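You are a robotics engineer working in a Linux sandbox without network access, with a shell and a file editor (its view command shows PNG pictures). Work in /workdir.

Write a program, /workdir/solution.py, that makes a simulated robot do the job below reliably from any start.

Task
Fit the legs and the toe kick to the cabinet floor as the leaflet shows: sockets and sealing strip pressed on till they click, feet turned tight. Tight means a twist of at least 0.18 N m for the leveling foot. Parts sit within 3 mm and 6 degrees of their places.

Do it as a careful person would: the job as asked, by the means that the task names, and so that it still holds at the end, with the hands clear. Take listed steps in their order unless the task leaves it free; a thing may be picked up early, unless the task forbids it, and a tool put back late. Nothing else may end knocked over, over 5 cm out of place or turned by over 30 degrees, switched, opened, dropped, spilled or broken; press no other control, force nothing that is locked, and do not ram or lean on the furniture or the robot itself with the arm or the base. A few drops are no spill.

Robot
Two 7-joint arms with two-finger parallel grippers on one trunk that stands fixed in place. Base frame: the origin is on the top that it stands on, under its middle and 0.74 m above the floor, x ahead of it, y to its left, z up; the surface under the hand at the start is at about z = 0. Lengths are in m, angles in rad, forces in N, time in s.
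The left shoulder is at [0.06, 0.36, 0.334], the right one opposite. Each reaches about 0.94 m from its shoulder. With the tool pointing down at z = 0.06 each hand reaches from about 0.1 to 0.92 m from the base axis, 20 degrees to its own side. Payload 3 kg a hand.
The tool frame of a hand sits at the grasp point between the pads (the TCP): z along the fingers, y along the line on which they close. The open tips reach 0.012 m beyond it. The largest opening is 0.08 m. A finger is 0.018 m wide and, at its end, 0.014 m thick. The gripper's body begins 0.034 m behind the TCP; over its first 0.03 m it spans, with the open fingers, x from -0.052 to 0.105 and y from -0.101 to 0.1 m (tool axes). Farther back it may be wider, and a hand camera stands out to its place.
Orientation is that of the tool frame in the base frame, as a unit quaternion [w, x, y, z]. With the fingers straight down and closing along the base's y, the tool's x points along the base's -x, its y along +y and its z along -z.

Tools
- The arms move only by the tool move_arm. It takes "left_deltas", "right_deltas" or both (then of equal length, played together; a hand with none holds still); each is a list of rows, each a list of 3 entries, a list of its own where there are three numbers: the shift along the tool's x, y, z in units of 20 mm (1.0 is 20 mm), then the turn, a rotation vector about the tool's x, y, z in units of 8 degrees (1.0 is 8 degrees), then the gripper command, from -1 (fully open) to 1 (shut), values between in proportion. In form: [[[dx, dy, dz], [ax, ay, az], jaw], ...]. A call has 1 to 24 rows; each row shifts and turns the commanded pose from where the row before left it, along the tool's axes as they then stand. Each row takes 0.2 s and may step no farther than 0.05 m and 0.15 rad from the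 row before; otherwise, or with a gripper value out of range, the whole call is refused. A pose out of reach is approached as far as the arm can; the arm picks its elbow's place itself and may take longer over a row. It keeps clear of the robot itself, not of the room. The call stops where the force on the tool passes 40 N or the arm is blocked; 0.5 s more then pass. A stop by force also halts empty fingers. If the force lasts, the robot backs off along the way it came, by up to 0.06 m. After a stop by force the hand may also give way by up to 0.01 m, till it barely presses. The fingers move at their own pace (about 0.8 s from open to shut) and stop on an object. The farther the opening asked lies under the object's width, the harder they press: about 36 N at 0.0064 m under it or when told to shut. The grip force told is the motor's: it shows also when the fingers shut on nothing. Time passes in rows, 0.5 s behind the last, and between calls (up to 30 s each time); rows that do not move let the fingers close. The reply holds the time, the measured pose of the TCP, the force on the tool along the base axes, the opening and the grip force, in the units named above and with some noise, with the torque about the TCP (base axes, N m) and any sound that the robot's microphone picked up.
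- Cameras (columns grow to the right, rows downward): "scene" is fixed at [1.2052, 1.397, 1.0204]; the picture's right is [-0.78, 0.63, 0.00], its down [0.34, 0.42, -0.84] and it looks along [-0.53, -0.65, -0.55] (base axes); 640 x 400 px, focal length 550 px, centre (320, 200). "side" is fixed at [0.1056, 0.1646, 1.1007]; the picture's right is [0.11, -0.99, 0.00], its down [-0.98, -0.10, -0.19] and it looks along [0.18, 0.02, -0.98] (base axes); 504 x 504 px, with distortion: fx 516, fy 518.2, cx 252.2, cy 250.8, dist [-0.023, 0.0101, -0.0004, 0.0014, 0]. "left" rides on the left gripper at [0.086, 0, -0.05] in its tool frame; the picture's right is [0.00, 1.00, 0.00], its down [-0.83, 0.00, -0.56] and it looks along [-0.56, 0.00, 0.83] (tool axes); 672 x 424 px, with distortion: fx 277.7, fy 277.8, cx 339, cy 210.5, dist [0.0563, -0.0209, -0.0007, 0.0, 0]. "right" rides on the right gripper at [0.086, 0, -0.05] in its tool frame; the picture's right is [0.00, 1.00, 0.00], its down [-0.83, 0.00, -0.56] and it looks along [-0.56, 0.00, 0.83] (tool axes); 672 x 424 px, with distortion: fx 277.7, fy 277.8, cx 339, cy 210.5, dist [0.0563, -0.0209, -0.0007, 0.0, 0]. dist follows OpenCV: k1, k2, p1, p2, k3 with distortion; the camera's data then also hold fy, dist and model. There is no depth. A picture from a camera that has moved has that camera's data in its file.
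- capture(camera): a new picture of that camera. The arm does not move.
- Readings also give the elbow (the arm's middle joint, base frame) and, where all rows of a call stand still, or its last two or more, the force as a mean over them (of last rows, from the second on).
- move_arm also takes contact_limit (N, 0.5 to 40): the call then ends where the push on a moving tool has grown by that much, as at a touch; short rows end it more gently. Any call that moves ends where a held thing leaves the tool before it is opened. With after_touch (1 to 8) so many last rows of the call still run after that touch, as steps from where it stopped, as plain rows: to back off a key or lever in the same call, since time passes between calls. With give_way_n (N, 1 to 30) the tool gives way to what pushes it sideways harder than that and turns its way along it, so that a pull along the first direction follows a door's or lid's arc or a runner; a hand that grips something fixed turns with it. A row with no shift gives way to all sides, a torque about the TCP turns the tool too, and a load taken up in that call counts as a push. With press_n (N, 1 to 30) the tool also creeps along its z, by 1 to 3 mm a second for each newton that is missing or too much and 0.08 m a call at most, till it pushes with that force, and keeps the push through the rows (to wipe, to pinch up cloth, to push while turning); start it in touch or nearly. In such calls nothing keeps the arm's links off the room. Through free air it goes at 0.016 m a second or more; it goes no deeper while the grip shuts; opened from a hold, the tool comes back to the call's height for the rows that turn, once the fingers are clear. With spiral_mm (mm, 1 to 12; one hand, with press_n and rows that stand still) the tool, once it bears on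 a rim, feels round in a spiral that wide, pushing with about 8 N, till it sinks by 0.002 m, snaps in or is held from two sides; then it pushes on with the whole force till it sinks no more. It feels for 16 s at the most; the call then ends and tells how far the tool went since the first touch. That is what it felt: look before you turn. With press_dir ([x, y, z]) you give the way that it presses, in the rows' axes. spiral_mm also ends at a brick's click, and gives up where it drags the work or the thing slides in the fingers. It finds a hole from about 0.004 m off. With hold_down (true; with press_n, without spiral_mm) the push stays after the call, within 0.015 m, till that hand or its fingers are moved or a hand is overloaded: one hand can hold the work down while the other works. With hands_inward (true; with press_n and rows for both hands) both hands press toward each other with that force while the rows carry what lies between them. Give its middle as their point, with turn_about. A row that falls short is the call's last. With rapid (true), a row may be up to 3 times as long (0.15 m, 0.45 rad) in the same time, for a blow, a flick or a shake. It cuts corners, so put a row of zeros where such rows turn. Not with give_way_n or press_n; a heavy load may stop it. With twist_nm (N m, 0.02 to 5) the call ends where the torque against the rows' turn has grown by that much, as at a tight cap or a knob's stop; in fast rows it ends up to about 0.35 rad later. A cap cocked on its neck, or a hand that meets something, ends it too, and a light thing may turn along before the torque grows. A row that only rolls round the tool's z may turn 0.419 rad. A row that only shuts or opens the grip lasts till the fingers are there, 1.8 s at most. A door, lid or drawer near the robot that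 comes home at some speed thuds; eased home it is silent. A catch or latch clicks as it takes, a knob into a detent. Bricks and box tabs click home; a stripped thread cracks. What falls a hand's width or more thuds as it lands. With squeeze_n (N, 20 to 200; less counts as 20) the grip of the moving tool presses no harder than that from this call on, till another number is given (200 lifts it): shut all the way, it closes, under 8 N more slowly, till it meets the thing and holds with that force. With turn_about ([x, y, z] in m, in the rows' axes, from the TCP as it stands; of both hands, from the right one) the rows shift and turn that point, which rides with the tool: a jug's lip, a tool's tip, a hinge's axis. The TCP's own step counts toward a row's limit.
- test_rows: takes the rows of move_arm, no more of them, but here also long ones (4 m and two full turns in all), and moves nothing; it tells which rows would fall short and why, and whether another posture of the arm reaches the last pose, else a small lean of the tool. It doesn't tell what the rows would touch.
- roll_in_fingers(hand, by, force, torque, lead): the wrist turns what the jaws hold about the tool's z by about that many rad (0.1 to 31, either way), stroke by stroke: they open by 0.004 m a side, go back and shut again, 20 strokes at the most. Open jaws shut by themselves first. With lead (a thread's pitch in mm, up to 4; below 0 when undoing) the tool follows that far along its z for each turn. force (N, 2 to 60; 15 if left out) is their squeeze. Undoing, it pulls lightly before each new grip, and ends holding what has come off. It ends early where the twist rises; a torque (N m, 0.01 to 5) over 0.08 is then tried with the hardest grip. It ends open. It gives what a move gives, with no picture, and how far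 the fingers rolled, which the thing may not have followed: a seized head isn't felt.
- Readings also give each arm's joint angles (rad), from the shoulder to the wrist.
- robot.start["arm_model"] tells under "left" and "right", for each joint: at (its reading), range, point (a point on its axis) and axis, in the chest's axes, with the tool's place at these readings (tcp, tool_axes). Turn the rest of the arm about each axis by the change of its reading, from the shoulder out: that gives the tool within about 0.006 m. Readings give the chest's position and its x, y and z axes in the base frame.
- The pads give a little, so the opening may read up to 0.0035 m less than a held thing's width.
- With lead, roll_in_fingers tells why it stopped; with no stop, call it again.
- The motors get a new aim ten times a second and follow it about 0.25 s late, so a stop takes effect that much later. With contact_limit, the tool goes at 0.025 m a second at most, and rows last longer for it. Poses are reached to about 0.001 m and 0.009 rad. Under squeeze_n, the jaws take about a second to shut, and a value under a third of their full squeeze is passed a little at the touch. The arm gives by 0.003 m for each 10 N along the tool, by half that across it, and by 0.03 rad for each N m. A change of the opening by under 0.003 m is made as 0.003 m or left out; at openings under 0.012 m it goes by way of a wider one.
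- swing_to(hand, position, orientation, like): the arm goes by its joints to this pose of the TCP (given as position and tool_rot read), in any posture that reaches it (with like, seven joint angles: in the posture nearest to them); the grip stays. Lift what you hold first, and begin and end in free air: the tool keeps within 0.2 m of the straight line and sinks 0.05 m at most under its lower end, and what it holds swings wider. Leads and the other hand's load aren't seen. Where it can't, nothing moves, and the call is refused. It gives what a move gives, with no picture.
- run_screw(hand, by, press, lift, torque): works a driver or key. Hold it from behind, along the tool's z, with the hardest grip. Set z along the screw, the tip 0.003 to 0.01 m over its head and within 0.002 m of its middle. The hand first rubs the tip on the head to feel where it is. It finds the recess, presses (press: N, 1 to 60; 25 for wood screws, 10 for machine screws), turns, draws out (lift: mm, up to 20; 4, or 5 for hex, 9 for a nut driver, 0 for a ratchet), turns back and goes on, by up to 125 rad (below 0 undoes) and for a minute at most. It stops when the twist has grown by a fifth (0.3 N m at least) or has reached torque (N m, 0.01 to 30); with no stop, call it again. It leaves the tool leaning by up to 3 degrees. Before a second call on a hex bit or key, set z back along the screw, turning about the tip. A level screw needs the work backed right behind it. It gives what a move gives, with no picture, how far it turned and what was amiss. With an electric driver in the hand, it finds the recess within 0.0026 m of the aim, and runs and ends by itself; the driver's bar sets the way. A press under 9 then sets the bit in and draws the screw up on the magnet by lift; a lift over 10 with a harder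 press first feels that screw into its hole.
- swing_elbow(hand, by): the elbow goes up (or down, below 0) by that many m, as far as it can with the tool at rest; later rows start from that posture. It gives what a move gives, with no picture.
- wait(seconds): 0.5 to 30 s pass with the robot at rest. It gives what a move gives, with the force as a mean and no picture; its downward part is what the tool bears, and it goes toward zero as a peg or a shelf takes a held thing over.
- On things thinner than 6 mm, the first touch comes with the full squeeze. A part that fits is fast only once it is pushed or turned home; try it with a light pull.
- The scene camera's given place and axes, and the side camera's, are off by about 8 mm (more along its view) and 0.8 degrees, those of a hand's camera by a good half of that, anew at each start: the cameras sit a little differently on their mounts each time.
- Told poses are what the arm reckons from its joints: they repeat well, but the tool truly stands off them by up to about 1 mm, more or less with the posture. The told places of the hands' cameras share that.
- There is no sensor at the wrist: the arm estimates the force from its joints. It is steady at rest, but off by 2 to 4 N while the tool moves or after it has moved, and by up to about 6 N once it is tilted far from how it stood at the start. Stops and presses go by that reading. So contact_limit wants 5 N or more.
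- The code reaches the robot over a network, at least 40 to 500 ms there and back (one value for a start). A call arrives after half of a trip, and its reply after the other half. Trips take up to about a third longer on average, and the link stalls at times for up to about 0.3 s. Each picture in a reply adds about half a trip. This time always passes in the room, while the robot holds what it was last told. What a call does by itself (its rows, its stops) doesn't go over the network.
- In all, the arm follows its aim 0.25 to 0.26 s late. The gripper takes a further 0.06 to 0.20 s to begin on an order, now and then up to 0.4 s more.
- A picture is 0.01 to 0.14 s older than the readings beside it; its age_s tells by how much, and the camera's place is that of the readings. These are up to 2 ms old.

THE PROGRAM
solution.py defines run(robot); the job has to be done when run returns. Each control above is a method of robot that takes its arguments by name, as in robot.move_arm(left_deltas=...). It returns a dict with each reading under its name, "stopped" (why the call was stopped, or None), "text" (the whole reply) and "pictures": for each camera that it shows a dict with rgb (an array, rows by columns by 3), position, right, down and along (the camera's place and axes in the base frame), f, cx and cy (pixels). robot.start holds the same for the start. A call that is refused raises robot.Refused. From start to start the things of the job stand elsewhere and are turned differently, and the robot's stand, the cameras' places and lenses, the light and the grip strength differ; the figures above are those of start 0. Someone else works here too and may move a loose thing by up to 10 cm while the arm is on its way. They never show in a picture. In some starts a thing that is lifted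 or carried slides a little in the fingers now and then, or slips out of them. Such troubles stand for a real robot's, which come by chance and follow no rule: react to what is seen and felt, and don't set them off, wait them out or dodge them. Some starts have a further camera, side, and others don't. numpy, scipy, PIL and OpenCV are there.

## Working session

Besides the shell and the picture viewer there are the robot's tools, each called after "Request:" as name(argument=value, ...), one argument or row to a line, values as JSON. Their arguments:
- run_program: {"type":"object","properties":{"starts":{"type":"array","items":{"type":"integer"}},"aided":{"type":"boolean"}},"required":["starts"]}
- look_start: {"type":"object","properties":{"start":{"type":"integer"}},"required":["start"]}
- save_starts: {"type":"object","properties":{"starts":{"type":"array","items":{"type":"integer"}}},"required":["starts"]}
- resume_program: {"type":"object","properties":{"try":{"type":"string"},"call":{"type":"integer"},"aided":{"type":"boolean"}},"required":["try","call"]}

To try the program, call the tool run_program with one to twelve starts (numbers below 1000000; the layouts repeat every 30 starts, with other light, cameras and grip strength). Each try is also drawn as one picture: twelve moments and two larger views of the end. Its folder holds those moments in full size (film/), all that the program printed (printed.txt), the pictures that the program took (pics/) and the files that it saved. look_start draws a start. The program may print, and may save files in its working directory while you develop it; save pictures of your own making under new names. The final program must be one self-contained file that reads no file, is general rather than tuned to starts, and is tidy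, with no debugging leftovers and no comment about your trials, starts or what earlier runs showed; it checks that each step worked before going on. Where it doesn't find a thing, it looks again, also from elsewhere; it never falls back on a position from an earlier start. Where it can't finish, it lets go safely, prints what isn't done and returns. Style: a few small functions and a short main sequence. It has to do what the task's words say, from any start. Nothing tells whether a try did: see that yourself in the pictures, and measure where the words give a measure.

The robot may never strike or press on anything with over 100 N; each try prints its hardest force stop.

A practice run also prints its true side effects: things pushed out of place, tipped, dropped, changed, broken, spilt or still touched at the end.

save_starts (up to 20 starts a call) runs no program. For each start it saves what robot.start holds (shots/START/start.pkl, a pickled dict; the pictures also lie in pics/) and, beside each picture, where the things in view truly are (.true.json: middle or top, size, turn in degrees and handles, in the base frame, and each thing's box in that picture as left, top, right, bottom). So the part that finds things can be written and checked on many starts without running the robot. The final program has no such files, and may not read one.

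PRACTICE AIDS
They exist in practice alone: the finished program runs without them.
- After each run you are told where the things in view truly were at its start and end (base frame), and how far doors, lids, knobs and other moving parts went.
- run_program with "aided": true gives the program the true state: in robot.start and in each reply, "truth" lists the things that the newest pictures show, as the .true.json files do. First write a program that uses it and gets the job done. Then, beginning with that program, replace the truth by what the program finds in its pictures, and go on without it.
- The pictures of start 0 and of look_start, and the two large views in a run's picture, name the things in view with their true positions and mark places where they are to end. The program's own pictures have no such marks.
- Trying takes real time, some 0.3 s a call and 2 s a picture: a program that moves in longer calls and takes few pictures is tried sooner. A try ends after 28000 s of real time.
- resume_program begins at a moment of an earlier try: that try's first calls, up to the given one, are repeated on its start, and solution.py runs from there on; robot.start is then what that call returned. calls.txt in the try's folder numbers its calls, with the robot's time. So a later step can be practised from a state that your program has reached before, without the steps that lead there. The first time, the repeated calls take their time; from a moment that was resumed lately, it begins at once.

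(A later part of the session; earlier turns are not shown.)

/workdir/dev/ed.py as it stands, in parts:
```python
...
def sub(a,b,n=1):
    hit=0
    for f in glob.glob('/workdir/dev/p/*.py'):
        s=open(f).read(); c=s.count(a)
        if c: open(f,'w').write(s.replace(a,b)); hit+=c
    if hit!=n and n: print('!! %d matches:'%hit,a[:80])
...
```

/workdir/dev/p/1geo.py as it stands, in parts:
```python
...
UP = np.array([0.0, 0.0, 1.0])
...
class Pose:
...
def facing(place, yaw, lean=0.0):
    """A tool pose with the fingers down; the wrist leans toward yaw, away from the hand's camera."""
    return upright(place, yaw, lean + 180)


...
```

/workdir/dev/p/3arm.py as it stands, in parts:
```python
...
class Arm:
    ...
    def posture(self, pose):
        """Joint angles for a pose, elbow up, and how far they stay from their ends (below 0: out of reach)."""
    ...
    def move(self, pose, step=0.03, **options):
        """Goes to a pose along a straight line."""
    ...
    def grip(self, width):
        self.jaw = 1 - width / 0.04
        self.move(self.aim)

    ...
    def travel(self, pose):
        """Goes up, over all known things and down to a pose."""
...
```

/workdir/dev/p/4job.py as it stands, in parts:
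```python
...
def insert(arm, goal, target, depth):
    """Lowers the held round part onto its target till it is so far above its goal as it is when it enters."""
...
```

```bash
cd /workdir/dev; cat p/2see.py; cat p/3arm.py
```

```text
# ---- Seeing ----

class Picture:
    def __init__(self, shot, mount, covers, held):
        self.told = Pose(shot["position"], Rotation.from_matrix(np.array([shot["right"], shot["down"], shot["along"]]).T).as_matrix())
        self.eye, self.covers, self.held = self.told.nudged(mount), covers, held
        self.lens = np.array([shot["f"], shot.get("fy", shot["f"])]), np.array([shot["cx"], shot["cy"]]), shot.get("dist", np.zeros(5))
        self.rgb = cv2.GaussianBlur(shot["rgb"].astype(np.float32), (0, 0), 0.7)

    def pixels(self, points):
        focal, centre, (k1, k2, p1, p2, _) = self.lens
        seen = self.eye.inverse()(points)
        x, y = np.clip(seen[..., :2] / np.maximum(seen[..., 2:], 1e-3), -1.5, 1.5).T
        square = x * x + y * y
        bend = 1 + k1 * square + k2 * square ** 2 + 2 * p1 * y + 2 * p2 * x
        return np.array([x * bend + p2 * square, y * bend + p1 * square]).T * focal + centre

    def holds(self, pixels):
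        return (abs(pixels / self.rgb.shape[1::-1] - 0.5) < 0.49).all(-1)

    def colours(self, pixels):
        return cv2.remap(self.rgb, pixels.astype(np.float32), None, cv2.INTER_CUBIC, borderMode=cv2.BORDER_REPLICATE).clip(0)

    def outline(self, part, pose):
        """The part's outline as far as it is in the picture and not hidden."""
        edges = part.outline(pose.inverse()(self.eye.place))
        points = pose(edges[:, :3])
        sight = np.linspace(self.eye.place, points, 90)
        shown = self.holds(self.pixels(points)) & ((edges[:, 2] > part.sunk) | (part is self.held))
        for cover in self.covers:
            shown &= (cover.distance(sight).min(0) > 0.0015) | (cover.part.name == part.name)
        return edges[shown]

    def crossings(self, part, edges, pose, reach):
        """Where the picture's edges cross the part's, the normals there and how distinct they are (0 to 1)."""
        pixels = self.pixels(pose(edges[:, :3]))
        along = self.pixels(pose(edges[:, :3] + 1e-4 * edges[:, 3:])) - pixels
        inward = along[:, ::-1] * [1, -1] / (np.linalg.norm(along, axis=1, keepdims=True) + 1e-12)
        steps = np.arange(-reach - 1, reach + 1.1, 0.5)
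        colours = self.colours(pixels[:, None] + steps[:, None] * inward[:, None])
        rise = (colours[:, 2:] - colours[:, :-2]) @ part.tint / (colours.mean((1, 2))[:, None] + 20)
        before, peak, after = rise[:, :-2], rise[:, 1:-1], rise[:, 2:]
        merit = np.where((peak >= before) & (peak >= after), peak, 0) * np.exp(-0.5 * (steps[2:-2] / reach) ** 2)
        best = np.arange(len(edges)), merit.argmax(1)
        offset = steps[2:-2][best[1]] + 0.25 * (before - after)[best] / np.minimum((before + after - 2 * peak)[best], -1e-6)
        return pixels + np.clip(offset, -reach, reach)[:, None] * inward, inward, np.clip(merit[best] / 0.06, 0, 1)

    def search(self, part, middle, reach):
        """The likeliest poses of an upright part within reach of a point."""
        edges = part.outline(UP * 1000)
        edges = edges[(abs(edges[:, 5]) < 0.99) & (part.distance(edges[:, :3] + UP * 0.001) > 0.0002)]
        size = np.linalg.norm(edges[:, :2], axis=1).max()
        grain = max(0.002, size / 60)
        rim, half = math.ceil(size / grain) + 1, math.ceil(reach / grain)
        ticks = np.arange(-half - rim, half + rim + 1) * grain
        ground = np.dstack(np.meshgrid(ticks, ticks, [0.0], indexing="ij")) + middle
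        slopes = {}
        for z in set(edges[:, 2]):
            pixels = self.pixels(ground + UP * z)
            view = cv2.GaussianBlur(self.colours(pixels), (0, 0), 0.6)
            slope = np.dstack([cv2.Sobel(view @ part.tint, -1, *way) / 8 / (view.mean(2) + 20) for way in ((0, 1), (1, 0))])
            slopes[z] = self.holds(pixels)[..., None] * slope / np.hypot(np.linalg.norm(slope, axis=2, keepdims=True), 0.05)
        scores = np.zeros((len(part.yaws), 2 * half + 1, 2 * half + 1), np.float32)
        for score, turn in zip(scores, (upright(yaw=yaw) for yaw in part.yaws)):
            for point, inward, z in zip(turn(edges[:, :3]), np.float32(turn(np.cross(UP, edges[:, 3:]))), edges[:, 2]):
                i, j = np.round(point[:2] / grain).astype(int) + rim
                score += slopes[z][i:i + 2 * half + 1, j:j + 2 * half + 1] @ inward[:2]
        best = scores.max(0)
        peaks = sorted(np.argwhere((best == cv2.dilate(best, np.ones((9, 9)))) & (best > 0)), key=lambda peak: -best[tuple(peak)])
        return [upright(ground[i + rim, j + rim], part.yaws[scores[:, i, j].argmax()]) for i, j in peaks[:10]]


def settle(part, views, count, reaches=(6, 4, 2.5, 1.5)):
    """So many numbers with which the part's outline fits all views(numbers), pairs of picture and pose,
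    and the share of the outline that is then seen in its place."""
    numbers = np.zeros(count)
    for reach in reaches:
        outlines = [picture.outline(part, pose) for picture, pose in views(numbers)]
        if sum(map(len, outlines)) < 20:
            return numbers, 0.0
        found = [picture.crossings(part, edges, pose, reach) for (picture, pose), edges in zip(views(numbers), outlines) if len(edges)]
        pixels, inward, weight = map(np.concatenate, zip(*found))

        def misses(numbers):
            drawn = np.vstack([picture.pixels(pose(edges[:, :3])) for (picture, pose), edges in zip(views(numbers), outlines)])
            return ((drawn - pixels) * inward).sum(1)
        for _ in range(3):
            miss = misses(numbers)
            rates = np.array([misses(numbers + step) - miss for step in np.eye(count) * 1e-6]).T / 1e-6
            trust = weight / (1 + (4 * miss / reach) ** 2)
            numbers -= np.linalg.solve(rates.T * trust @ rates + 100 * np.eye(count), rates.T * trust @ miss)
    return numbers, np.mean(weight * (abs(misses(numbers)) < 1))


def fit(part, pictures, pose, free=(0, 1), **options):
    """The pose that fits the pictures best, changed along and about its free axes, and how well it fits (0 to 1)."""
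    ways = np.eye(6)[[*free, *[5] * (len(part.yaws) > 1)]]
    change, share = settle(part, lambda change: [(picture, pose.nudged(change @ ways)) for picture in pictures], len(ways), **options)
    return pose.nudged(change @ ways), share


def sightings(part, pictures, middle, reach, free=(0, 1), least=0.55):
    """Poses of the part near a point, the surest first."""
    found = [fit(part, pictures, pose, free) for picture in pictures for pose in picture.search(part, middle, reach)]
    return [pose for pose, share in sorted(found, key=lambda pair: -pair[1]) if share > least]
# ---- Moving ----

class Arm:
    """An arm with its camera; scene is the list of known things, which both arms share."""

    def __init__(self, robot, side, scene):
        self.robot, self.side, self.scene = robot, side, scene
        self.model = {key: np.array(value) for key, value in robot.start["arm_model"][side].items()}
        self.jaw, self.mount, self.floor, self.held, self.grasp = -1.0, np.zeros(6), None, None, None
        self.note(robot.start)
        self.aim = self.pose

    def note(self, reply):
        def reading(name):
            return np.array(reply[f"{self.side}_{name}"], float)
        self.pose = Pose(reading("position"), Rotation.from_quat(np.roll(reading("tool_rot"), -1)).as_matrix())
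        self.opening, self.reply = float(reading("opening")), reply

    def forward(self, joints):
        """The tool's pose at these joint angles, and how each joint moves it."""
        axes, shift, lines, points = np.eye(3), np.array(self.robot.start["chest position"]), [], []
        for axis, point, angle in zip(self.model["axis"], self.model["point"], joints - self.model["at"]):
            lines.append(axes @ axis)
            points.append(axes @ point + shift)
            axes = axes @ spin(axis * angle)
            shift = points[-1] - axes @ point
        pose = Pose(axes @ self.model["tcp"] + shift, axes @ self.model["tool_axes"].T)
        return pose, np.c_[np.cross(lines, pose.place - points), 0.2 * np.array(lines)].T

    def posture(self, pose):
        """Joint angles for a pose, elbow up, and how far they stay from their ends (below 0: out of reach)."""
        low, high = self.model["range"].T
        mirror = 1 if self.side == "right" else -1
        bearing = math.atan2(*(pose.place - self.model["point"][0])[1::-1])
        roll = mirror * (bearing - math.radians(pose.yaw))
        easy, pull = np.array([mirror * bearing, 0.3, 0, 2.2, 0, 1, 0]), np.array([1, 0, 1, 0, 0.3, 0, 0]) / 1000
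        found = []
        for wrist, last in ((0, (roll + 3.93) % (2 * math.pi) - 3.93), (1.5, 0), (-1.5, 0)):
            joints = easy + [0, 0, 0, 0, wrist, 0, last]
            for _ in range(25):
                got, rates = self.forward(joints)
                crowding = np.clip(joints, low + 0.5, high - 0.5) - joints
                miss = np.r_[pose.place - got.place, 0.2 * turn_of(pose.axes @ got.axes.T), pull * (easy - joints), 0.004 * crowding]
                step = np.linalg.lstsq(np.r_[rates, np.diag(pull), np.diag(0.004 * (crowding != 0) + 0.001)], miss, rcond=None)[0]
                joints = np.clip(joints + step / max(1, abs(step).max() / 0.4), low, high)
            room = np.minimum(joints - low, high - joints).min()
            reached = np.linalg.norm(miss[:6]) < 0.001 and abs(joints[4]) < 1.9
            found.append((miss @ miss + (not reached), joints, room if reached else -1))
        return min(found, key=lambda option: option[0])[1:]

    def clearance(self, poses, opening, but=None):
        """How near the hand and what it holds come to the known things at these poses."""
        moving = [Thing(hand(opening), pose) for pose in poses] + [Thing(self.held.part, pose @ self.grasp) for pose in poses if self.held]
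        return min((one.gap(thing) for one in moving for thing in self.scene if thing not in (but, self.held)), default=1)

    def ended(self, reply, aim):
        self.note(reply)
        short = "out of reach" in reply["text"]
        self.aim = self.pose if reply["stopped"] or short or aim is None else aim
        if reply["stopped"] or short:
            raise Trouble(f"the {self.side} arm stopped: {reply['stopped'] or 'out of reach'}")

    def play(self, rows, aim, **options):
        self.ended(self.robot.move_arm(**{f"{self.side}_deltas": rows}, **options), aim)

    def move(self, pose, step=0.03, **options):
        """Goes to a pose along a straight line."""
        while True:
            way = self.aim.inverse() @ pose
            turn = turn_of(way.axes)
            count = max(1, math.ceil(np.linalg.norm(way.place) / step), math.ceil(np.linalg.norm(turn) / 0.13))
            rows = [[(spin(-turn * i / count) @ way.place / count / 0.02).tolist(), (turn / count / np.radians(8)).tolist(), self.jaw]
                    for i in range(min(count, 24))]
            self.play(rows, self.aim.nudged(np.r_[way.place, turn] * len(rows) / count), **options)
            if count <= 24:
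                return

    def roll(self, degrees, **options):
        """Turns the hand clockwise."""
        count = math.ceil(abs(degrees) / 20)
        aim = None if options else self.aim @ upright(yaw=degrees)
        self.play([[[0, 0, 0], [0, 0, degrees / count / 8], self.jaw]] * count, aim, **options)

    def grip(self, width):
        self.jaw = 1 - width / 0.04
        self.move(self.aim)

    def swing(self, pose, joints):
        try:
            self.ended(self.robot.swing_to(hand=self.side, position=pose.place.tolist(), like=joints.tolist(),
                                           orientation=np.roll(Rotation.from_matrix(pose.axes).as_quat(), 1).tolist()), pose)
        except self.robot.Refused:
            self.move(pose)

    def travel(self, pose):
        """Goes up, over all known things and down to a pose."""
        for height in (0.16, 0.2, 0.24, 0.28, 0.34):
            start, end = (one.at(max(one.z, height)) for one in (self.aim, pose))
            joints = [self.posture(one)[0] for one in (start, end)]
            if self.clearance([self.forward(between)[0] for between in np.linspace(*joints, 12)], self.opening) > 0.025:
                break
        if start.z > self.aim.z:
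            self.move(start)
        self.swing(end, joints[1])
        if end.z > pose.z:
            self.move(pose)

    def park(self):
        self.travel(facing((0, 0.85, 0.35), 100) if self.side == "left" else facing((0.3, -0.45, 0.35), 0))

    def sink(self, pose, step=0.004, slack=0.002):
        """Goes down to a pose in short steps while nothing holds the hand up; tells how far above it the hand stays."""
        while self.aim.z > pose.z + 0.0001 and self.pose.z - self.aim.z < slack:
            self.move(pose.at(max(pose.z, self.aim.z - step)), step=0.004)
        return self.pose.z - pose.z

    def press(self, pose):
        """Pushes down, by 30 N at the most, till it clicks near this pose."""
        clicked = False
        while not clicked and self.pose.z - self.aim.z < 0.0125 and self.pose.z > pose.z - 0.004:
            self.move(self.aim + UP * -0.002)
            clicked = "heard: snap" in self.reply["text"]
        self.move(self.aim.at(self.pose.z + 0.0005), step=0.004)
        return clicked

    def look(self):
        shot = self.robot.capture(camera=self.side)["pictures"][self.side]
        covers = [Thing(hand(self.opening, body=False), self.pose), *(thing for thing in self.scene if thing.part is STAND)]
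        if self.held:
            covers.append(Thing(self.held.part, self.pose @ self.grasp))
        return Picture(shot, self.mount, covers, self.held and self.held.part)

    def view(self, point, distance, yaw, lean):
        """A picture of a point from so far away, or farther where something is in the hand's way."""
        poses = (facing(point, yaw, lean) @ Pose((0.42 * far - 0.086, 0, 0.05 - 0.907 * far)) for far in itertools.count(distance, 0.03))
        self.travel(next(pose for pose in poses if self.clearance([pose], self.opening) > 0.025))
        return self.look()
```

```bash
cd /workdir/dev; cat p/4job.py
```

```text
# ---- Finding things ----

FLOOR_VIEWS = {"left": [((0, -1.5, 0), 0.26, 0, 25), ((0, 1.5, 0), 0.24, 0, 0), ((-1, 0, 0), 0.28, 60, 20), ((0, 1, 0), 0.28, -60, 20),
                        ((1, 0, 0), 0.27, -100, 0), ((1, 0, 0), 0.27, 80, 0)],
               "right": [((0, 1.5, 0), 0.26, 0, 25), ((0, -1.5, 0), 0.24, 30, 0), ((1, 0, 0), 0.28, 90, 0), ((0, -1, 0), 0.28, -40, 20),
                         ((-1, 1, 0), 0.27, 170, 0), ((-1, 0, 0), 0.27, 80, -20)]}
LOOKOUTS = {"left": [((0.35, 0.45, 0), 0.38, 0, 22), ((0.52, 0.55, 0), 0.4, 0, 10), ((0.25, 0.58, 0), 0.32, 50, 25), ((0.42, 0.6, 0), 0.34, -60, 20)],
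            "right": [((0.38, -0.08, 0), 0.36, 0, 15), ((0.38, -0.17, 0), 0.32, 90, 20), ((0.38, -0.14, 0), 0.32, -70, 20)]}


def overview(arm):
    return [arm.view(*lookout) for lookout in LOOKOUTS[arm.side]]


def find_floor(arm):
    """Finds the leaflet and the cabinet floor, and from the floor's holes how the hand's camera sits on its mount."""
    for point, yaw in (((0.42, 0.2, 0), 0), ((0.35, 0.3, 0), 40), ((0.35, 0.05, 0), -40)):
        wide = arm.view(point, 0.46, yaw, 15)
        stands = [Thing(STAND, pose) for pose in sightings(LEAFLET, [wide], (0.6, 0.15, 0), 0.3, (0, 1, 2))[:1]]
        wide.covers += stands
        floors = [pose.at(HOLES.rest) for pose in sightings(HOLES, [wide], UP * HOLES.rest + point, 0.25, (0, 1, 2), 0.75)]
        if stands and floors:
            break
    else:
        raise Trouble("the leaflet and the cabinet floor are not to be seen")
    arm.scene[:] = [thing for thing in arm.scene if thing.part not in (STAND, BOARD)] + stands
    pictures = [wide] + [arm.view(floors[0](np.array(point) * 0.06), *view) for point, *view in FLOOR_VIEWS[arm.side]]

    def views(numbers):
        for picture in pictures:
            picture.eye = picture.told.nudged(numbers[:6])
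        return [(picture, floors[0].nudged([*numbers[6:8], 0, 0, 0, numbers[8]])) for picture in pictures]
    numbers, share = settle(HOLES, views, 9, reaches=(12, 9, 7, 5, 3, 2, 1.5))
    if share < 0.8:
        raise Trouble("the views of the cabinet floor do not agree")
    arm.mount, arm.floor = numbers[:6], views(numbers)[0][1]
    arm.scene.append(Thing(BOARD, arm.floor))
    stands[0].pose, _ = fit(LEAFLET, pictures, stands[0].pose.at(0), reaches=(12, 8, 5, 3, 2))


def survey(arm, wanted, pictures):
    """Enters the loose parts that the pictures show in the scene; wanted tells how many of each the job has."""
    for part, number in wanted.items():
        arm.scene[:] = [thing for thing in arm.scene if thing.part is not part or thing.fitted]
        for pose in sightings(part, pictures, (0.4, 0.5 if arm.side == "left" else -0.1, part.rest), 0.3):
            parts = [thing for thing in arm.scene if thing.part.grips]
            if sum(thing.part is part for thing in parts) < number and all(Thing(part, pose).gap(thing) > -0.003 for thing in parts):
                arm.scene.append(Thing(part, pose))


def loose(arm, part):
    return [thing for thing in arm.scene if thing.part is part and not thing.fitted]


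def fitted(arm, part, near):
    return min((thing for thing in arm.scene if thing.part is part and thing.fitted), key=lambda thing: thing.pose.away(near))


# ---- Taking and placing ----

def ease(arm, pose, opening, but):
    """How well the hand can come down to a pose: above 1 with room to spare, below 0 not at all."""
    free = arm.clearance([pose], opening, but) + 0.001
    if free <= 0:
        return free
    room = min(arm.posture(pose + UP * rise)[1] for rise in (0, 0.12))
    return min(1, free / 0.003, room / 0.1) * (1 + min(free, 0.015) + min(room, 0.8) / 50)


def plan(arm, thing, goal):
    """The best grip on a thing: the tool's pose for it, the width, the opening, and the thing's pose at its goal."""
    options = []
    for grip, width, opening in thing.part.grips:
        turns = [upright(yaw=yaw) for yaw in thing.part.likes]
        taking, start = max(((ease(arm, thing.pose @ turn @ grip, opening, thing), thing.pose @ turn) for turn in turns), key=lambda pair: pair[0])
        if taking > 0:
            square = facing(grip.place, 0) if thing.part is GRILLE else grip
            placing, end = max(((ease(arm, goal @ turn @ square, opening, thing), goal @ turn) for turn in turns), key=lambda pair: pair[0])
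            options.append((min(taking, placing), start @ grip, square.inverse(), width, opening, end))
            if options[-1][0] > 1:
                break
    return max(options, key=lambda option: option[0], default=(-1,))


def fetch(arm, part, goal):
    """Picks up a loose part for a goal; gives its pose there."""
    plans = [(plan(arm, thing, goal), thing) for thing in sorted(loose(arm, part), key=lambda thing: -thing.pose.place[0])[:2]]
    if not plans:
        raise Trouble(f"no loose {part.name} is to be seen")
    chosen, thing = max(plans, key=lambda pair: min(pair[0][0], 1))
    if chosen[0] <= 0:
        raise Trouble(f"there is no room to take the {part.name}")
    _, tool, grasp, width, opening, goal = chosen
    arm.grip(opening)
    arm.travel(tool + UP * 0.07 + heading(tool.yaw) * 0.02)
    pose, share = fit(part, [arm.look()], thing.pose)
    if share < 0.5 or pose.away(thing.pose) > 0.006:
        raise Trouble(f"the {part.name} is no longer where it was")
    tool, thing.pose = pose @ thing.pose.inverse() @ tool, pose
    arm.move(tool + UP * 0.04)
    arm.move(tool, step=0.008, contact_limit=10)
    arm.grip(0)
    if abs(arm.opening - width + 0.001) > 0.003:
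        raise Trouble(f"the fingers did not close on the {part.name}")
    arm.held, arm.grasp = thing, grasp
    arm.move(arm.aim + UP * 0.03, step=0.008)
    return goal


def offer(arm, goal, aside, target=None):
    """Brings the held thing near its goal and looks how it sits in the fingers and where the target really is."""
    arm.travel(goal @ arm.grasp.inverse() + aside)
    picture = arm.look()
    pose, share = fit(arm.held.part, [picture], arm.pose @ arm.grasp, range(5), reaches=(12, 8, 5, 3, 2))
    if share < 0.4:
        raise Trouble(f"the {arm.held.part.name} is not in the fingers as it should be")
    arm.held.pose, arm.grasp = pose, arm.pose.inverse() @ pose
    if target:
        seen, share = fit(target.part, [picture], target.pose)
        if share < 0.4:
            raise Trouble(f"the {target.part.name} is not to be seen")
        goal = seen @ target.pose.inverse() @ goal
    return goal


def let_go(arm, goal, spare=0.014):
    """Leaves the held thing at its goal."""
    arm.grip(min(0.08, arm.opening + spare))
    arm.held.pose, arm.held.fitted, arm.held = goal, True, None
    arm.move(arm.aim + UP * 0.05, step=0.01)


def insert(arm, goal, target, depth):
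    """Lowers the held round part onto its target till it is so far above its goal as it is when it enters."""
    goal = offer(arm, goal, UP * (depth + 0.035) + heading((goal @ arm.grasp.inverse()).yaw) * 0.035, target)
    tool = goal @ arm.grasp.inverse()
    arm.move(tool + UP * (depth + 0.02))
    arm.move(tool + UP * (depth + 0.003), step=0.008)
    return goal, tool


# ---- The job's steps ----

def fit_socket(arm, leg):
    hole = Thing(HOLE, arm.floor @ leg)
    goal, tool = insert(arm, fetch(arm, SOCKET, hole.pose), hole, 0.012)
    if not arm.press(tool):
        raise Trouble("the socket did not click")
    let_go(arm, goal)


def fit_tube(arm, leg):
    socket = fitted(arm, SOCKET, arm.floor @ leg)
    goal, tool = insert(arm, fetch(arm, TUBE, socket.pose + UP * 0.005), socket, 0.022)
    if arm.sink(tool + UP * -0.002) > 0.004:
        raise Trouble("the tube did not go down")
    let_go(arm, goal)


def fit_clip(arm, leg):
    tube = fitted(arm, TUBE, arm.floor @ leg)
    goal, tool = insert(arm, fetch(arm, CLIP, Pose(tube.pose(UP * 0.022), arm.floor.axes)), tube, 0.053)
    if arm.sink(tool + UP * 0.003) > 0.003:
        raise Trouble("the clip did not go down")
    let_go(arm, goal, 0.01)


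def set_foot(arm, leg):
    tube = Thing(TUBE, (arm.floor @ leg) + UP * 0.005)
    goal, tool = insert(arm, fetch(arm, FOOT, tube.pose + UP * 0.07), tube, 0.005)
    if arm.sink(tool + UP * -0.003, step=0.003) > 0.005:
        raise Trouble("the foot did not enter the tube")
    let_go(arm, goal)


def run_down(arm, leg):
    """Screws a foot down with the fingertips on its face."""
    foot, axis = fitted(arm, FOOT, arm.floor @ leg), arm.floor @ leg
    top = facing(axis(UP * 0.124), axis.yaw)
    arm.grip(0.026)
    arm.travel(top + UP * 0.02)
    turn = 200
    for _ in range(10):
        arm.roll(-turn)
        arm.move(facing(top.place, top.yaw + 200) + UP * 0.008)
        arm.move(arm.aim + UP * -0.011, step=0.004)
        arm.roll(220, press_n=12)
        sunk, top, turn = top.z - arm.pose.z, top.at(arm.pose.z), 220
        arm.move(arm.aim + UP * 0.015)
        arm.aim = arm.pose
        if top.z < axis.z + 0.114 and sunk < 0.001:
            foot.pose = axis + UP * 0.063
            return
    raise Trouble("the foot does not go down")


def tighten(holder, turner, leg):
    """One hand holds the tube from the side and feels the twist while the other turns the foot."""
    yaw = holder.floor.yaw + (112 if leg in FRONT_LEGS else 68 if leg.place[1] < 0 else 75)
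    out, first = heading(yaw), 35 if leg is LEGS[3] else 20
    tube, head = facing(holder.floor(leg(UP * 0.062)), yaw, 88) + out * 0.003, turner.floor(leg(UP * 0.097))
    start = facing(head, yaw + first, -15)
    turner.grip(0.07)
    turner.travel(start + UP * 0.09 + out * -0.2)
    holder.grip(0.07)
    holder.travel(tube + UP * 0.14 + out * 0.25)
    holder.move(tube + UP * 0.12 + out * 0.03)
    holder.move(tube + out * 0.012)
    holder.move(tube, step=0.004)
    holder.grip(0)
    turner.move(start + UP * 0.075 + out * -0.06)
    turner.move(start + UP * 0.025 + out * -0.006)
    turner.move(start, step=0.01)
    turner.grip(0)
    slack, twist = turner.reply[f"{holder.side}_torque"][2], 0
    for turn in range(8, 56, 8):
        turner.move(facing(head, yaw + first - turn, -15))
        twist = slack - turner.reply[f"{holder.side}_torque"][2]
        if twist > 0.45:
            break
    turner.grip(0.07)
    holder.grip(0.07)
    turner.move(turner.aim + UP * 0.025 + out * -0.006)
    turner.move(turner.aim + UP * 0.05 + out * -0.054)
    turner.move(start + UP * 0.09 + out * -0.2)
    holder.move(tube + out * 0.012)
    holder.move(tube + UP * 0.12 + out * 0.03)
    holder.move(tube + UP * 0.14 + out * 0.25)
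    holder.park()
    if twist <= 0.45:
        raise Trouble("the foot is not tight")


def square_clip(arm, leg):
    """Pinches the clip's head so that it points straight ahead."""
    head = arm.floor @ leg @ facing((0.04, 0, 0.046), 0, 30)
    arm.grip(0.04)
    arm.travel(head + arm.floor.axes @ (0.045, 0, 0.07))
    arm.move(head, step=0.01, contact_limit=10)
    arm.grip(0)
    width = arm.opening
    arm.grip(0.04)
    arm.move(head + arm.floor.axes @ (0.045, 0, 0.07))
    if abs(width - 0.016) > 0.003:
        raise Trouble("the clip's head is not where it should be")


def fit_kick(arm):
    ahead = arm.floor.axes[:, 0]
    goal = offer(arm, fetch(arm, KICK, arm.floor @ upright((0.1213, 0, 0), 90)), UP * 0.13)
    tool = goal @ arm.grasp.inverse()
    arm.move(tool + UP * 0.11 + ahead * 0.004)
    arm.move(tool + UP * 0.042 + ahead * 0.004, step=0.008, contact_limit=10)
    arm.move(tool + UP * 0.042, step=0.002)
    if arm.sink(tool + UP * -0.001) > 0.003:
        raise Trouble("the toe kick did not go down")
    let_go(arm, goal + ahead * 0.0018, 0.005)


def hook(arm, goal, corner, moves):
    """Leads a corner of the held thing along steps of (outward, up, tilt), counted from where it is to end."""
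    side = math.copysign(1, corner[0])
    for out, up, tilt in moves:
        pivot = goal @ Pose(corner) @ upright((out * side, 0, up), lean=tilt * side)
        arm.move(pivot @ Pose(corner).inverse() @ arm.grasp.inverse(), step=0.003 if arm.aim.away(pivot) < 0.02 else 0.008)
        if arm.pose.z - arm.aim.z > 0.002:
            raise Trouble(f"the {arm.held.part.name} caught on an edge")


def fit_grille(arm):
    kick = fitted(arm, KICK, arm.floor)
    goal = offer(arm, fetch(arm, GRILLE, kick.pose + UP * 0.041), UP * 0.085 + arm.floor.axes[:, 0] * -0.035, kick)
    hook(arm, goal, (-0.0645, 0, 0.006), [(-0.002, 0.07, 3), (-0.002, 0.054, 3), (-0.002, 0.046, 3), (-0.002, 0.041, 3), (0.0015, 0.041, 3),
                                          (0.0015, 0.039, 0), (0, 0.033, 0)])
    if arm.sink(goal @ arm.grasp.inverse() + UP * -0.002) > 0.004:
        raise Trouble("the grille did not go down")
    let_go(arm, goal, 0.008)


def fit_strip(arm):
    kick = fitted(arm, KICK, arm.floor)
    goal = offer(arm, fetch(arm, STRIP, kick.pose + UP * 0.084), UP * 0.045 + arm.floor.axes[:, 0] * -0.035, kick)
    hook(arm, goal, (-0.153, 0, 0), [(0.002, 0.03, 2), (0.002, 0.016, 2), (0.002, 0.008, 2), (0.002, 0.005, 2), (-0.0015, 0.005, 2),
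                                     (-0.0015, 0.005, 0), (0, 0.003, 0)])
    if not arm.press(goal @ arm.grasp.inverse()):
        raise Trouble("the sealing strip did not click")
    let_go(arm, goal, 0.006)


def lay_out(left, right):
    for arm in (left, right):
        arm.move(arm.aim.at(0.35))
    right.park()
    left.park()
    for arm, wanted in ((right, {FOOT: 4, KICK: 1, STRIP: 1}), (left, {SOCKET: 4, TUBE: 4, CLIP: 2, GRILLE: 1})):
        find_floor(arm)
        survey(arm, wanted, overview(arm))
        arm.park()
    left.scene += [Thing(RACK, Pose(thing.pose.at(0).place, left.floor.axes)) for thing in left.scene if thing.part in (SOCKET, TUBE, FOOT)]


def steps(left, right):
    return [(lay_out, left, right),
            *((fit_socket, left, leg) for leg in LEGS), *((fit_tube, left, leg) for leg in LEGS), *((fit_clip, left, leg) for leg in FRONT_LEGS),
            (Arm.park, left),
            *(step for leg in LEGS for step in ((set_foot, right, leg), (run_down, right, leg), (tighten, left, right, leg))),
            *((square_clip, right, leg) for leg in FRONT_LEGS), (fit_kick, right), (Arm.park, right), (fit_grille, left), (Arm.park, left),
            (fit_strip, right), (Arm.park, right)]
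```

```bash
cd /workdir/dev; cat p/9dbg.py; cat build.py; cat ed.py; cat lp.py
```

```text
import pickle, time, traceback
np.set_printoptions(precision=1, suppress=True, linewidth=200)
D = dict(n=0, calls=0, truth=None, step='')
PARTS = {p.name: p for p in list(globals().values()) if isinstance(p, Part) and p is not LEAFLET}
NAME = {'socket': 'leg socket', 'tube': 'leg tube', 'clip': 'toe kick clip', 'foot': 'leveling foot', 'toe kick': 'toe kick', 'grille': 'vent grille', 'sealing strip': 'sealing strip'}
def ps(p): return '%s %.1f t%.1f' % (p.place * 1000, p.yaw, np.degrees(np.arccos(min(1, abs(p.axes[2, 2])))))
def tp(p): return None if p is None else (p.place.tolist(), p.axes.tolist())
def pt(t): return None if t is None else Pose(t[0], np.array(t[1]))
def near(name, place):
    T = [t for t in D['truth'] or [] if t['name'] == NAME.get(name)]
    if not T: return ''
    t = min(T, key=lambda t: np.linalg.norm(np.array(t['centre']) - place)); return 'TRUE %s y%s t%s z%s' % (t['centre'], t['yaw'], t['tilt'], t['foot_top_z'])
class Spy:
    def __init__(s, r): s.r = r; s.start = r.start; s.Refused = r.Refused
    def __getattr__(s, name):
        def call(**k):
            D['calls'] += 1
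            try: r = getattr(s.r, name)(**k)
            except s.r.Refused as e: print('    REFUSED', name, str(e)[:150]); raise
            if name == 'capture': D['shot'] = r['pictures'][k['camera']]; D['truth'] = r.get('truth')
            else:
                extra = [l[:200] for l in r['text'].split('\n') if not l.startswith(('left_', 'right_', 'chest', 'clock', 'left joints', 'right joints', 'stops so far'))]
                if extra or r['stopped']: print('    #%d' % D['calls'], name, extra or r['stopped'])
            return r
        return call
def wrap(owner, name, after):
    f = owner[name] if isinstance(owner, dict) else getattr(owner, name)
    def g(*a, **k):
        r = f(*a, **k); after(r, *a, **k); return r
    g.__name__ = name
    owner.__setitem__(name, g) if isinstance(owner, dict) else setattr(owner, name, g)
def saw(p, arm):
    D['n'] += 1; s = dict(D['shot']); s['rgb'] = cv2.imencode('.png', s['rgb'])[1].tobytes()
    s.update(tp=arm.pose.place, tR=arm.pose.axes, o=arm.opening, truth=D['truth'], mount=arm.mount, held=arm.held and arm.held.part.name, grasp=tp(arm.grasp), step=D['step'])
    pickle.dump(s, open('p%03d.pkl' % D['n'], 'wb'))
wrap(Arm, 'look', saw)
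import sys
def fitted_(r, part, pictures, pose, *a, **k):
    who = sys._getframe(2).f_code.co_name
    if who not in ('sightings', '<listcomp>', '<genexpr>'):
        d = pose.inverse() @ r[0]; print('   p%d' % D['n'], who, part.name, '%.2f' % r[1], 'd', (r[0].place - pose.place) * 1000, np.degrees(turn_of(d.axes)), '->', ps(r[0]), near(part.name, r[0].place))
wrap(globals(), 'fit', fitted_)
wrap(globals(), 'plan', lambda r, arm, th, g: print('   plan %.2f' % r[0], *((ps(r[1]), 'w', r[3], 'to %.0f' % (r[5] @ r[2].inverse()).yaw) if len(r) > 1 else ())))
wrap(globals(), 'find_floor', lambda r, arm: print('   floor', ps(arm.floor), arm.mount * 1000))
wrap(globals(), 'survey', lambda r, arm, w, p: [print('   ', t.part.name, ps(t.pose)) for t in arm.scene if t.part in w and t.part in (CLIP, GRILLE, KICK, STRIP) or t.part is STAND] + [print('   ', {q.name: len(loose(arm, q)) for q in w})])
for n in ('sink', 'press'): wrap(Arm, n, lambda r, arm, pose, n=n, **k: print('   ', n, r if n == 'press' else '%.1f' % (r * 1000), 'off', (arm.pose.place - pose.place) * 1000, 'f', np.array(arm.reply[arm.side + '_contact_force'])))
wrap(Arm, 'grip', lambda r, arm, w: w == 0 and print('    grip %.1f' % (arm.opening * 1000), arm.reply[arm.side + '_finger_force']))
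def state(L, R):
    return dict(scene=[(t.part.name, tp(t.pose), t.fitted) for t in L.scene], calls=D['calls'], n=D['n'], model=L.robot.start['arm_model'],
                arms=[(a.jaw, a.mount.tolist(), tp(a.floor), tp(a.aim)) for a in (L, R)])
def run(robot):
    first = 0; scene = []
    if RESUME:
        first, S = RESUME; robot.start.update(robot.wait(seconds=0.5)); robot.start['arm_model'] = S['model']; D['calls'] = S['calls'] + 1; D['n'] = S['n']
        for n, p, f in S['scene']: scene.append(Thing(PARTS[n], pt(p))); scene[-1].fitted = f
    robot = Spy(robot); L, R = Arm(robot, 'left', scene), Arm(robot, 'right', scene)
    if RESUME:
        for a, (j, m, f, aim) in zip((L, R), S['arms']): a.jaw, a.mount, a.floor, a.aim = j, np.array(m), pt(f), pt(aim)
    t0 = time.time(); c0 = time.process_time()
    for i, (step, *args) in list(enumerate(steps(L, R)))[first:LAST]:
        pickle.dump(state(L, R), open('state%02d.pkl' % i, 'wb')); D['step'] = step.__name__
        print('STEP', i, step.__name__, 'call', D['calls'], 'real %.0f cpu %.0f' % (time.time() - t0, time.process_time() - c0))
        try: step(*args)
        except Exception as e:
            print('FAILED', i, step.__name__, repr(e), traceback.format_exc()[-600:] if not isinstance(e, Trouble) else [f.name for f in traceback.extract_tb(e.__traceback__)])
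            for a in (L, R): a.look(); print(ps(a.pose), a.opening, a.reply[a.side + '_joint angles'])
            return
    print('DONE real %.0f' % (time.time() - t0))
import sys,glob,pickle,re
# build.py [last] [run_dir step]
src=''.join(open(f).read() for f in sorted(glob.glob('/workdir/dev/p/[1-8]*.py')))
last=sys.argv[1] if len(sys.argv)>1 else 'None'
if last=='final': open('/workdir/solution.py','w').write(src.rstrip()+'\n'); sys.exit()
res=None
if len(sys.argv)>2:
    k=int(sys.argv[3]); res=(k,pickle.load(open(f'/workdir/runs/{sys.argv[2]}/state{k:02d}.pkl','rb'))); print('resume call',res[1]['calls'])
open('/workdir/solution.py','w').write(src+f'\nRESUME={res!r}\nLAST={last}\n'+open('/workdir/dev/p/9dbg.py').read())
import glob
def sub(a,b,n=1):
    hit=0
    for f in glob.glob('/workdir/dev/p/*.py'):
        s=open(f).read(); c=s.count(a)
        if c: open(f,'w').write(s.replace(a,b)); hit+=c
    if hit!=n and n: print('!! %d matches:'%hit,a[:80])
def func(name,text,indent=''):
    import re
    for f in glob.glob('/workdir/dev/p/[1-8]*.py'):
        s=open(f).read(); m=re.search(r'^%sdef %s\(.*?(?=^\n+%s(?:\S)|^\n+\S|\Z)'%(indent,name,indent),s,re.S|re.M)
        if m: open(f,'w').write(s[:m.start()]+text.strip('\n')+'\n'+s[m.end():]); return
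    print('!! no',name)
import pickle,glob,time,sys
exec(''.join(open(f).read() for f in sorted(glob.glob('/workdir/dev/p/[1-8]*.py'))))
np.set_printoptions(precision=2,suppress=True,linewidth=200)
PARTS={p.name:p for p in list(globals().values()) if isinstance(p,Part)}
def load(f): return pickle.load(open(f,'rb'))
def pt(t): return None if t is None else Pose(t[0],np.array(t[1]))
def ps(p): return '%s %.1f t%.1f' % (p.place * 1000, p.yaw, np.degrees(np.arccos(min(1, abs(p.axes[2, 2])))))
def pic(run,n,mount=None):
    h=load(glob.glob(f'/workdir/runs/{run}*/p{n:03d}.pkl')[0]); h['rgb']=cv2.imdecode(np.frombuffer(h['rgb'],np.uint8),1); T=Pose(h['tp'],h['tR'])
    held=h['held'] and Thing(PARTS[h['held']],T@pt(h['grasp']))
    p=Picture(h,h['mount'] if mount is None else mount,[Thing(hand(h['o'],False),T)]+([held] if held else []),held and held.part); p.truth=h['truth']; p.raw=h['rgb']; p.tool=T; p.h=h; return p
_s=open('/workdir/dev/ld.py').read(); exec(_s[_s.index('def draw'):_s.index('NAME=')])
def full(p,items=(),sc=1): return draw(p,items,sc,2000)
class Rb: pass
def restore(run,k):
    S=load(glob.glob(f'/workdir/runs/{run}*/state{k:02d}.pkl')[0]); rb=Rb(); rb.start=load('/workdir/shots/0/start.pkl'); scene=[]
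    for n,p,f in S['scene']: scene.append(Thing(STAND if n=='leaflet' else PARTS[n],pt(p))); scene[-1].fitted=f
    A=[Arm(rb,s,scene) for s in ('left','right')]
    for a,(j,m,f,aim) in zip(A,S['arms']): a.jaw,a.mount,a.floor,a.aim=j,np.array(m),pt(f),pt(aim)
    return A
```

```bash
cd /workdir/dev; ls; cat f7.py | head -120
```

```text
base.py
build.py
c1.py
cal.pkl
cal0.pkl
core.py
dbg.py
e1.py
e10.py
e11.py
e12.py
e13.py
e14.py
e15.py
e16.py
e17.py
e18.py
e19.py
e2.py
e3.py
e4.py
e5.py
e6.py
e7.py
e8.py
e9.py
ed.py
f1.py
f2.py
f3.py
f4.py
f5.py
f6.py
f7.py
fl.pkl
g1.py
g2.py
g3.py
g4.py
geo.py
k1.py
k2.py
k3.py
kin.py
ld.py
lp.py
mont.py
p
s1.py
s2.py
t1.py
t2.py
t3.py
t4.py
t5.py
t6.py
t7.py
t8.py
t9.py
v1.py
v10.py
v11.py
v12.py
v13.py
v2.py
v3.py
v4.py
v5.py
v6.py
v7.py
v8.py
v9.py
vis.py
vis_old.py
def run(robot):
    L,R=arms(robot); R.jaw=1-0.026/0.04; L.jaw=1.0
    h=HOLES[2]+OFF
    yaw=75; hl=HOLES[2]; d=heading(yaw); H=facing(yaw,88); t=at(hl,0.08)+0.003*d
    T=lambda a: facing(yaw+a,-15)
    R.grip(0.07); R.move(at(h,0.19)-0.06*d,T(35))
    R.move(at(h,0.14)-0.006*d); R.move(at(h,0.115),step=0.01); R.grip(0); show(R,'top'); rel(R,h); t0=R.reply['left_torque'][2]
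    for a in range(27,-20,-8):
        R.move(R.aim,T(a)); tq=t0-R.reply['left_torque'][2]; print('   tq %.2f'%tq,end=''); rel(R,h)
        if tq>0.45: break
    R.grip(0.07); L.grip(0.07); R.move(at(h,0.14)-0.006*d); R.move(at(h,0.19)-0.06*d); print(R.joints); R.move(np.array([0.3,0.0,0.25])); L.move(t+0.012*d); L.move(at(t,0.2)+0.03*d); L.move(PARK,facing(130,88)); sw(L,PARK,facing(130,88)); rel(R,h)
    sw(L,np.array([0.3,0.7,0.35]),facing(60,0))
    for i,(p,D) in enumerate((([0.45,0.195,0.2],facing(0,20)),([0.43,0.095,0.16],facing(180,10)),([0.43,0.295,0.16],facing(180,10)),([0.43,0.195,0.2],facing(180,20)))):
        try: sw(R,np.array(p),D); snap(R,'legs%d'%i)
        except Exception as e: print(e)
```

```bash
cd /workdir; ls runs | tail -8; cat runs/046_start3/printed.txt | cut -c1-220
```

```text
043_start19
043_start3
043_start5
043_start7
043_start9
044_start3
045_start3
046_start3
STEP 0 lay_out call 0 real 0 cpu 0
   p7 find_floor leaflet 0.96 d [2.1 2.  0. ] [ 0.   0.  -0.3] -> [528.4 257.    0. ] 6.4 t0.0 
   floor [343.3 195.5  18. ] -0.2 t0.0 [ 2.3  3.5  1.2  5.9 -0.2  7.7]
    leaflet [528.4 257.    0. ] 6.4 t0.0
    toe kick [ 380.4 -149.7    0. ] 179.8 t0.0
    sealing strip [ 380.  -214.9   12. ] -0.2 t0.0
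    {'foot': 4, 'toe kick': 1, 'sealing strip': 1}
   p17 find_floor leaflet 0.97 d [-6.3  2.6  0. ] [0.  0.  0.3] -> [526.1 259.4   0. ] 6.4 t0.0 
   floor [341.5 196.8  18. ] -0.1 t0.0 [  2.9  -3.1 -12.4  -2.4  -0.9  -4.4]
    leaflet [526.1 259.4   0. ] 6.4 t0.0
    clip [350.7 602.9   0. ] -0.5 t0.0
    clip [159.1 542.    0. ] 14.0 t0.0
    grille [563.  597.8   0. ] 5.8 t0.0
    {'socket': 4, 'tube': 4, 'clip': 2, 'grille': 1}
STEP 1 fit_socket call 48 real 130 cpu 56
   plan 1.02 [454.2 460.6  37. ] -45.0 t0.0 w 0.038 to -30
   plan 0.45 [389.2 460.6  37. ] 120.0 t0.0 w 0.038 to -30
   p22 fetch socket 0.95 d [0.3 0.  0. ] [0. 0. 0.] -> [454.5 460.6  15. ] -0.0 t0.0 TRUE [0.455, 0.46, 0.023] y0.0 t0 z[0.003, 0.042]
    grip 37.4 33.1
   p23 offer socket 0.86 d [1.2 1.5 0.8] [0.2 1.4 0. ] -> [452.2  80.8  65.3] -30.3 t1.3 TRUE [0.454, 0.079, 0.072] y15.0 t0 z[0.052, 0.091]
   p23 offer hole 1.00 d [ 0.3 -0.3  0. ] [0. 0. 0.] -> [421.6  96.3  18. ] -0.1 t0.0 
    #71 move_arm ['heard: snap']
    press True off [-0.3  0.4  1.3] f [ 0.9  2.  -2. ]
STEP 2 fit_socket call 74 real 166 cpu 61
   plan 0.91 [389.2 460.6  37. ] -60.0 t30.0 w 0.038 to -45
   plan 0.16 [324.1 460.8  37. ] -120.0 t15.0 w 0.038 to -45
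   p24 fetch socket 0.96 d [0.7 0.1 0. ] [0. 0. 0.] -> [389.9 460.7  15. ] -0.0 t0.0 TRUE [0.39, 0.46, 0.023] y0.0 t0 z[0.003, 0.042]
    grip 38.5 32.2
   p25 offer socket 0.93 d [0.4 1.2 0.4] [-0.1  0.4 -0. ] -> [286.8  72.5  65.5] -45.2 t0.3 TRUE [0.287, 0.071, 0.073] y15.0 t0 z[0.053, 0.092]
   p25 offer hole 1.00 d [ 0.5 -0.3  0. ] [0. 0. 0.] -> [261.9  96.6  18. ] -0.1 t0.0 
    #98 move_arm ['heard: snap']
    press True off [ 0.3 -0.   0.2] f [ 1.5  2.3 -1.1]
STEP 3 fit_socket call 101 real 208 cpu 71
   plan 0.30 [324.1 460.8  37. ] -60.0 t30.0 w 0.038 to -15
   plan 0.30 [259.  460.9  37. ] -120.0 t15.0 w 0.038 to -15
   p26 fetch socket 0.98 d [ 0.4 -0.3  0. ] [0. 0. 0.] -> [259.4 460.6  15. ] -0.0 t0.0 TRUE [0.26, 0.46, 0.023] y0.0 t0 z[0.003, 0.042]
    #107 move_arm ["left hand out of reach, approached as far as the arm can: row 1 (row 1: the arm would meet the robot's body; short by 0.011 m and 0.0 rad)"]
FAILED 3 fit_socket Trouble('the left arm stopped: out of reach') ['run', 'fit_socket', 'fetch', 'move', 'play', 'ended']
[251.1 446.7 101.6] -120.1 t15.2 0.0522 [-1.042, -0.164, 1.244, 3.025, 2.293, -0.127, 2.093]
[ 299.9 -450.3  350. ] 0.0 t0.3 0.0799 [-0.354, -1.011, -0.002, 2.831, -0.005, 1.323, -0.354]
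```

```bash
cd /workdir/dev; cat f1.py | head -80; cat f5.py | head -40; cat f6.py | head
```

```text
PARK=np.array([0.26,0.66,0.22])
def sw(a,p,R):
    a.swing(p,R); e=a.place-p
    print('   sw',a.side,'t%.0f'%a.reply['clock'],np.round(e*1000,1),a.joints,np.round(a.joints-a.posture(p,R)[0],2))
def foot(R,x,yaw,h):
    if x: p=np.array([x,-0.06,0.038])+OFF; D=facing(yaw,12); R.grip(0.064); sw(R,at(p,0.2),D); R.move(at(p,0.07)); R.move(p,step=0.01); R.grip(0); show(R,'grip'); R.move(at(p,0.2),step=0.02)
    sw(R,at(h,0.19),facing(0,12)); R.move(at(h,0.14)); R.move(at(h,0.125),step=0.003); show(R,'in'); R.grip(0.07); R.move(at(h,0.16)); R.grip(0.026)
    z=0.142
    sw(R,at(h,0.16),facing(200))
    for k in range(8):
        R.move(at(h,z+0.008)); R.move(at(h,z-0.003),step=0.004)
        R.roll(220,press_n=12)
        done=R.place[2]<0.132 and z-R.place[2]<0.001; z=R.place[2]
        R.move(R.aim+0.015*UP); R.aim,R.aim_axes=R.place,R.axes
        if done: rel(R,h); break
        R.roll(-220); R.move(at(h,z+0.01),facing(200))
def tighten(L,R,hl,yaw):
    h=hl+OFF; d=heading(yaw); H=facing(yaw,88); t=at(hl,0.08)+0.003*d
    T=lambda a: facing(yaw+a,-15)
    R.grip(0.07); R.move(at(h,0.19)); sw(R,at(h,0.19)-0.06*d,T(20))
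    L.grip(0.07); L.move(at(t,0.2)+0.03*d,H); print(L.joints); L.move(t+0.012*d); L.move(t,step=0.004); L.grip(0); show(L,'hold')
    R.move(at(h,0.14)-0.006*d); R.move(at(h,0.115),step=0.01); R.grip(0); show(R,'top'); rel(R,h); t0=R.reply['left_torque'][2]
    for a in range(12,-30,-8):
        R.move(R.aim,T(a)); tq=t0-R.reply['left_torque'][2]; print('   tq %.2f'%tq,end=''); rel(R,h)
        if tq>0.45: break
    R.grip(0.07); L.grip(0.07); R.move(at(h,0.14)-0.006*d); R.move(at(h,0.19)-0.06*d); print(R.joints); L.move(t+0.012*d); L.move(at(t,0.2)+0.03*d); L.move(PARK,facing(130,88)); sw(L,PARK,facing(130,88)); rel(R,h)
def run(robot):
    L,R=arms(robot)
    L.move(at(L.aim,0.28)); sw(L,PARK,facing(130,88))
    for x,yaw,k,hy in ((0.409,90,1,112),(0.255,90,3,68),(0.486,48,0,112),(0.332,90,2,75)):
        print('LEG',k); foot(R,x,yaw,HOLES[k]+OFF); tighten(L,R,HOLES[k],hy)
def run(robot):
    L,R=arms(robot); R.jaw=1-0.026/0.04
    h=HOLES[2]+OFF
    z=0.142
    for k in range(8):
        if k==0: R.roll(-200); print(R.joints,R.axes)
        R.move(at(h,z+0.008),facing(200)); R.move(at(h,z-0.003),step=0.004)
        R.roll(220,press_n=12)
        done=R.place[2]<0.132 and z-R.place[2]<0.001; z=R.place[2]; show(R,'st')
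        R.move(R.aim+0.015*UP); R.aim,R.aim_axes=R.place,R.axes
        if done: rel(R,h); break
        R.roll(-220); R.move(at(h,z+0.01),facing(200))
    R.move(at(h,0.2),facing(0)); R.roll(-95)
    sw(R,np.array([0.3,0.0,0.25]),facing(95,-15))
    sw(L,np.array([0.3,0.6,0.25]),facing(75,88))
    yaw=75; hl=HOLES[2]; d=heading(yaw); H=facing(yaw,88); t=at(hl,0.08)+0.003*d
    T=lambda a: facing(yaw+a,-15)
    L.grip(0.07); L.move(at(t,0.2)+0.03*d,H); print(L.joints); L.move(t+0.012*d); L.move(t,step=0.004); L.grip(0); show(L,'hold')
    R.grip(0.07); R.move(at(h,0.19)-0.06*d,T(20))
    R.move(at(h,0.14)-0.006*d); R.move(at(h,0.115),step=0.01); R.grip(0); show(R,'top'); rel(R,h); t0=R.reply['left_torque'][2]
    for a in range(12,-30,-8):
        R.move(R.aim,T(a)); tq=t0-R.reply['left_torque'][2]; print('   tq %.2f'%tq,end=''); rel(R,h)
        if tq>0.45: break
    R.grip(0.07); L.grip(0.07); R.move(at(h,0.14)-0.006*d); R.move(at(h,0.19)-0.06*d); print(R.joints); R.move(np.array([0.3,0.0,0.25])); L.move(t+0.012*d); L.move(at(t,0.2)+0.03*d); L.move(PARK,facing(130,88)); sw(L,PARK,facing(130,88)); rel(R,h)
def test(a,p,R):
    rows=[[(a.axes.T@(p-a.place)/0.02).tolist(),(turn_of(a.axes.T@R)/np.radians(8)).tolist(),a.jaw]]
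    return a.robot.test_rows(**{a.side+'_deltas':rows})['text'][:300]
def run(robot):
    L,R=arms(robot); R.jaw=1-0.026/0.04
    h=HOLES[2]+OFF
    R.move(np.array([0.32,0.1,0.22]))
    sw(R,np.array([0.3,0.0,0.25]),facing(95,-15))
    yaw=75; hl=HOLES[2]; d=heading(yaw); H=facing(yaw,88); t=at(hl,0.08)+0.003*d
    sw(L,PARK,facing(130,88))
```

```bash
cd /workdir/dev; cat > /tmp/e.py <<'EOF'
import sys; sys.path.insert(0,'/workdir/dev')
from ed import *
sub(" < 0.001 and abs(joints[4]) < 1.9", " < 0.001")
sub("    room = min(arm.posture(pose + UP * rise)[1] for rise in (0, 0.12))\n",
    "    room = min(min(room, 1.9 - abs(joints[4])) for joints, room in (arm.posture(pose + UP * rise) for rise in (0, 0.12)))\n")
sub("""    turner.grip(0.07)
    turner.travel(start + UP * 0.09 + out * -0.2)
    holder.grip(0.07)
    holder.travel(tube + UP * 0.14 + out * 0.25)
""","""    aside, wings = Pose(turner.floor((-0.04, -0.2, 0.23)), start.axes), holder.floor @ facing((-0.083, 0.465, 0.2), 130, 88)
    turner.grip(0.07)
    turner.travel(aside)
    holder.grip(0.07)
    holder.travel(wings)
""")
sub("    turner.move(start + UP * 0.09 + out * -0.2)\n","    turner.move(aside)\n")
sub("    holder.move(tube + UP * 0.14 + out * 0.25)\n","    holder.move(wings)\n")
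EOF
python3 /tmp/e.py; python3 build.py None 046_start3 3
```

```text
resume call 101
```

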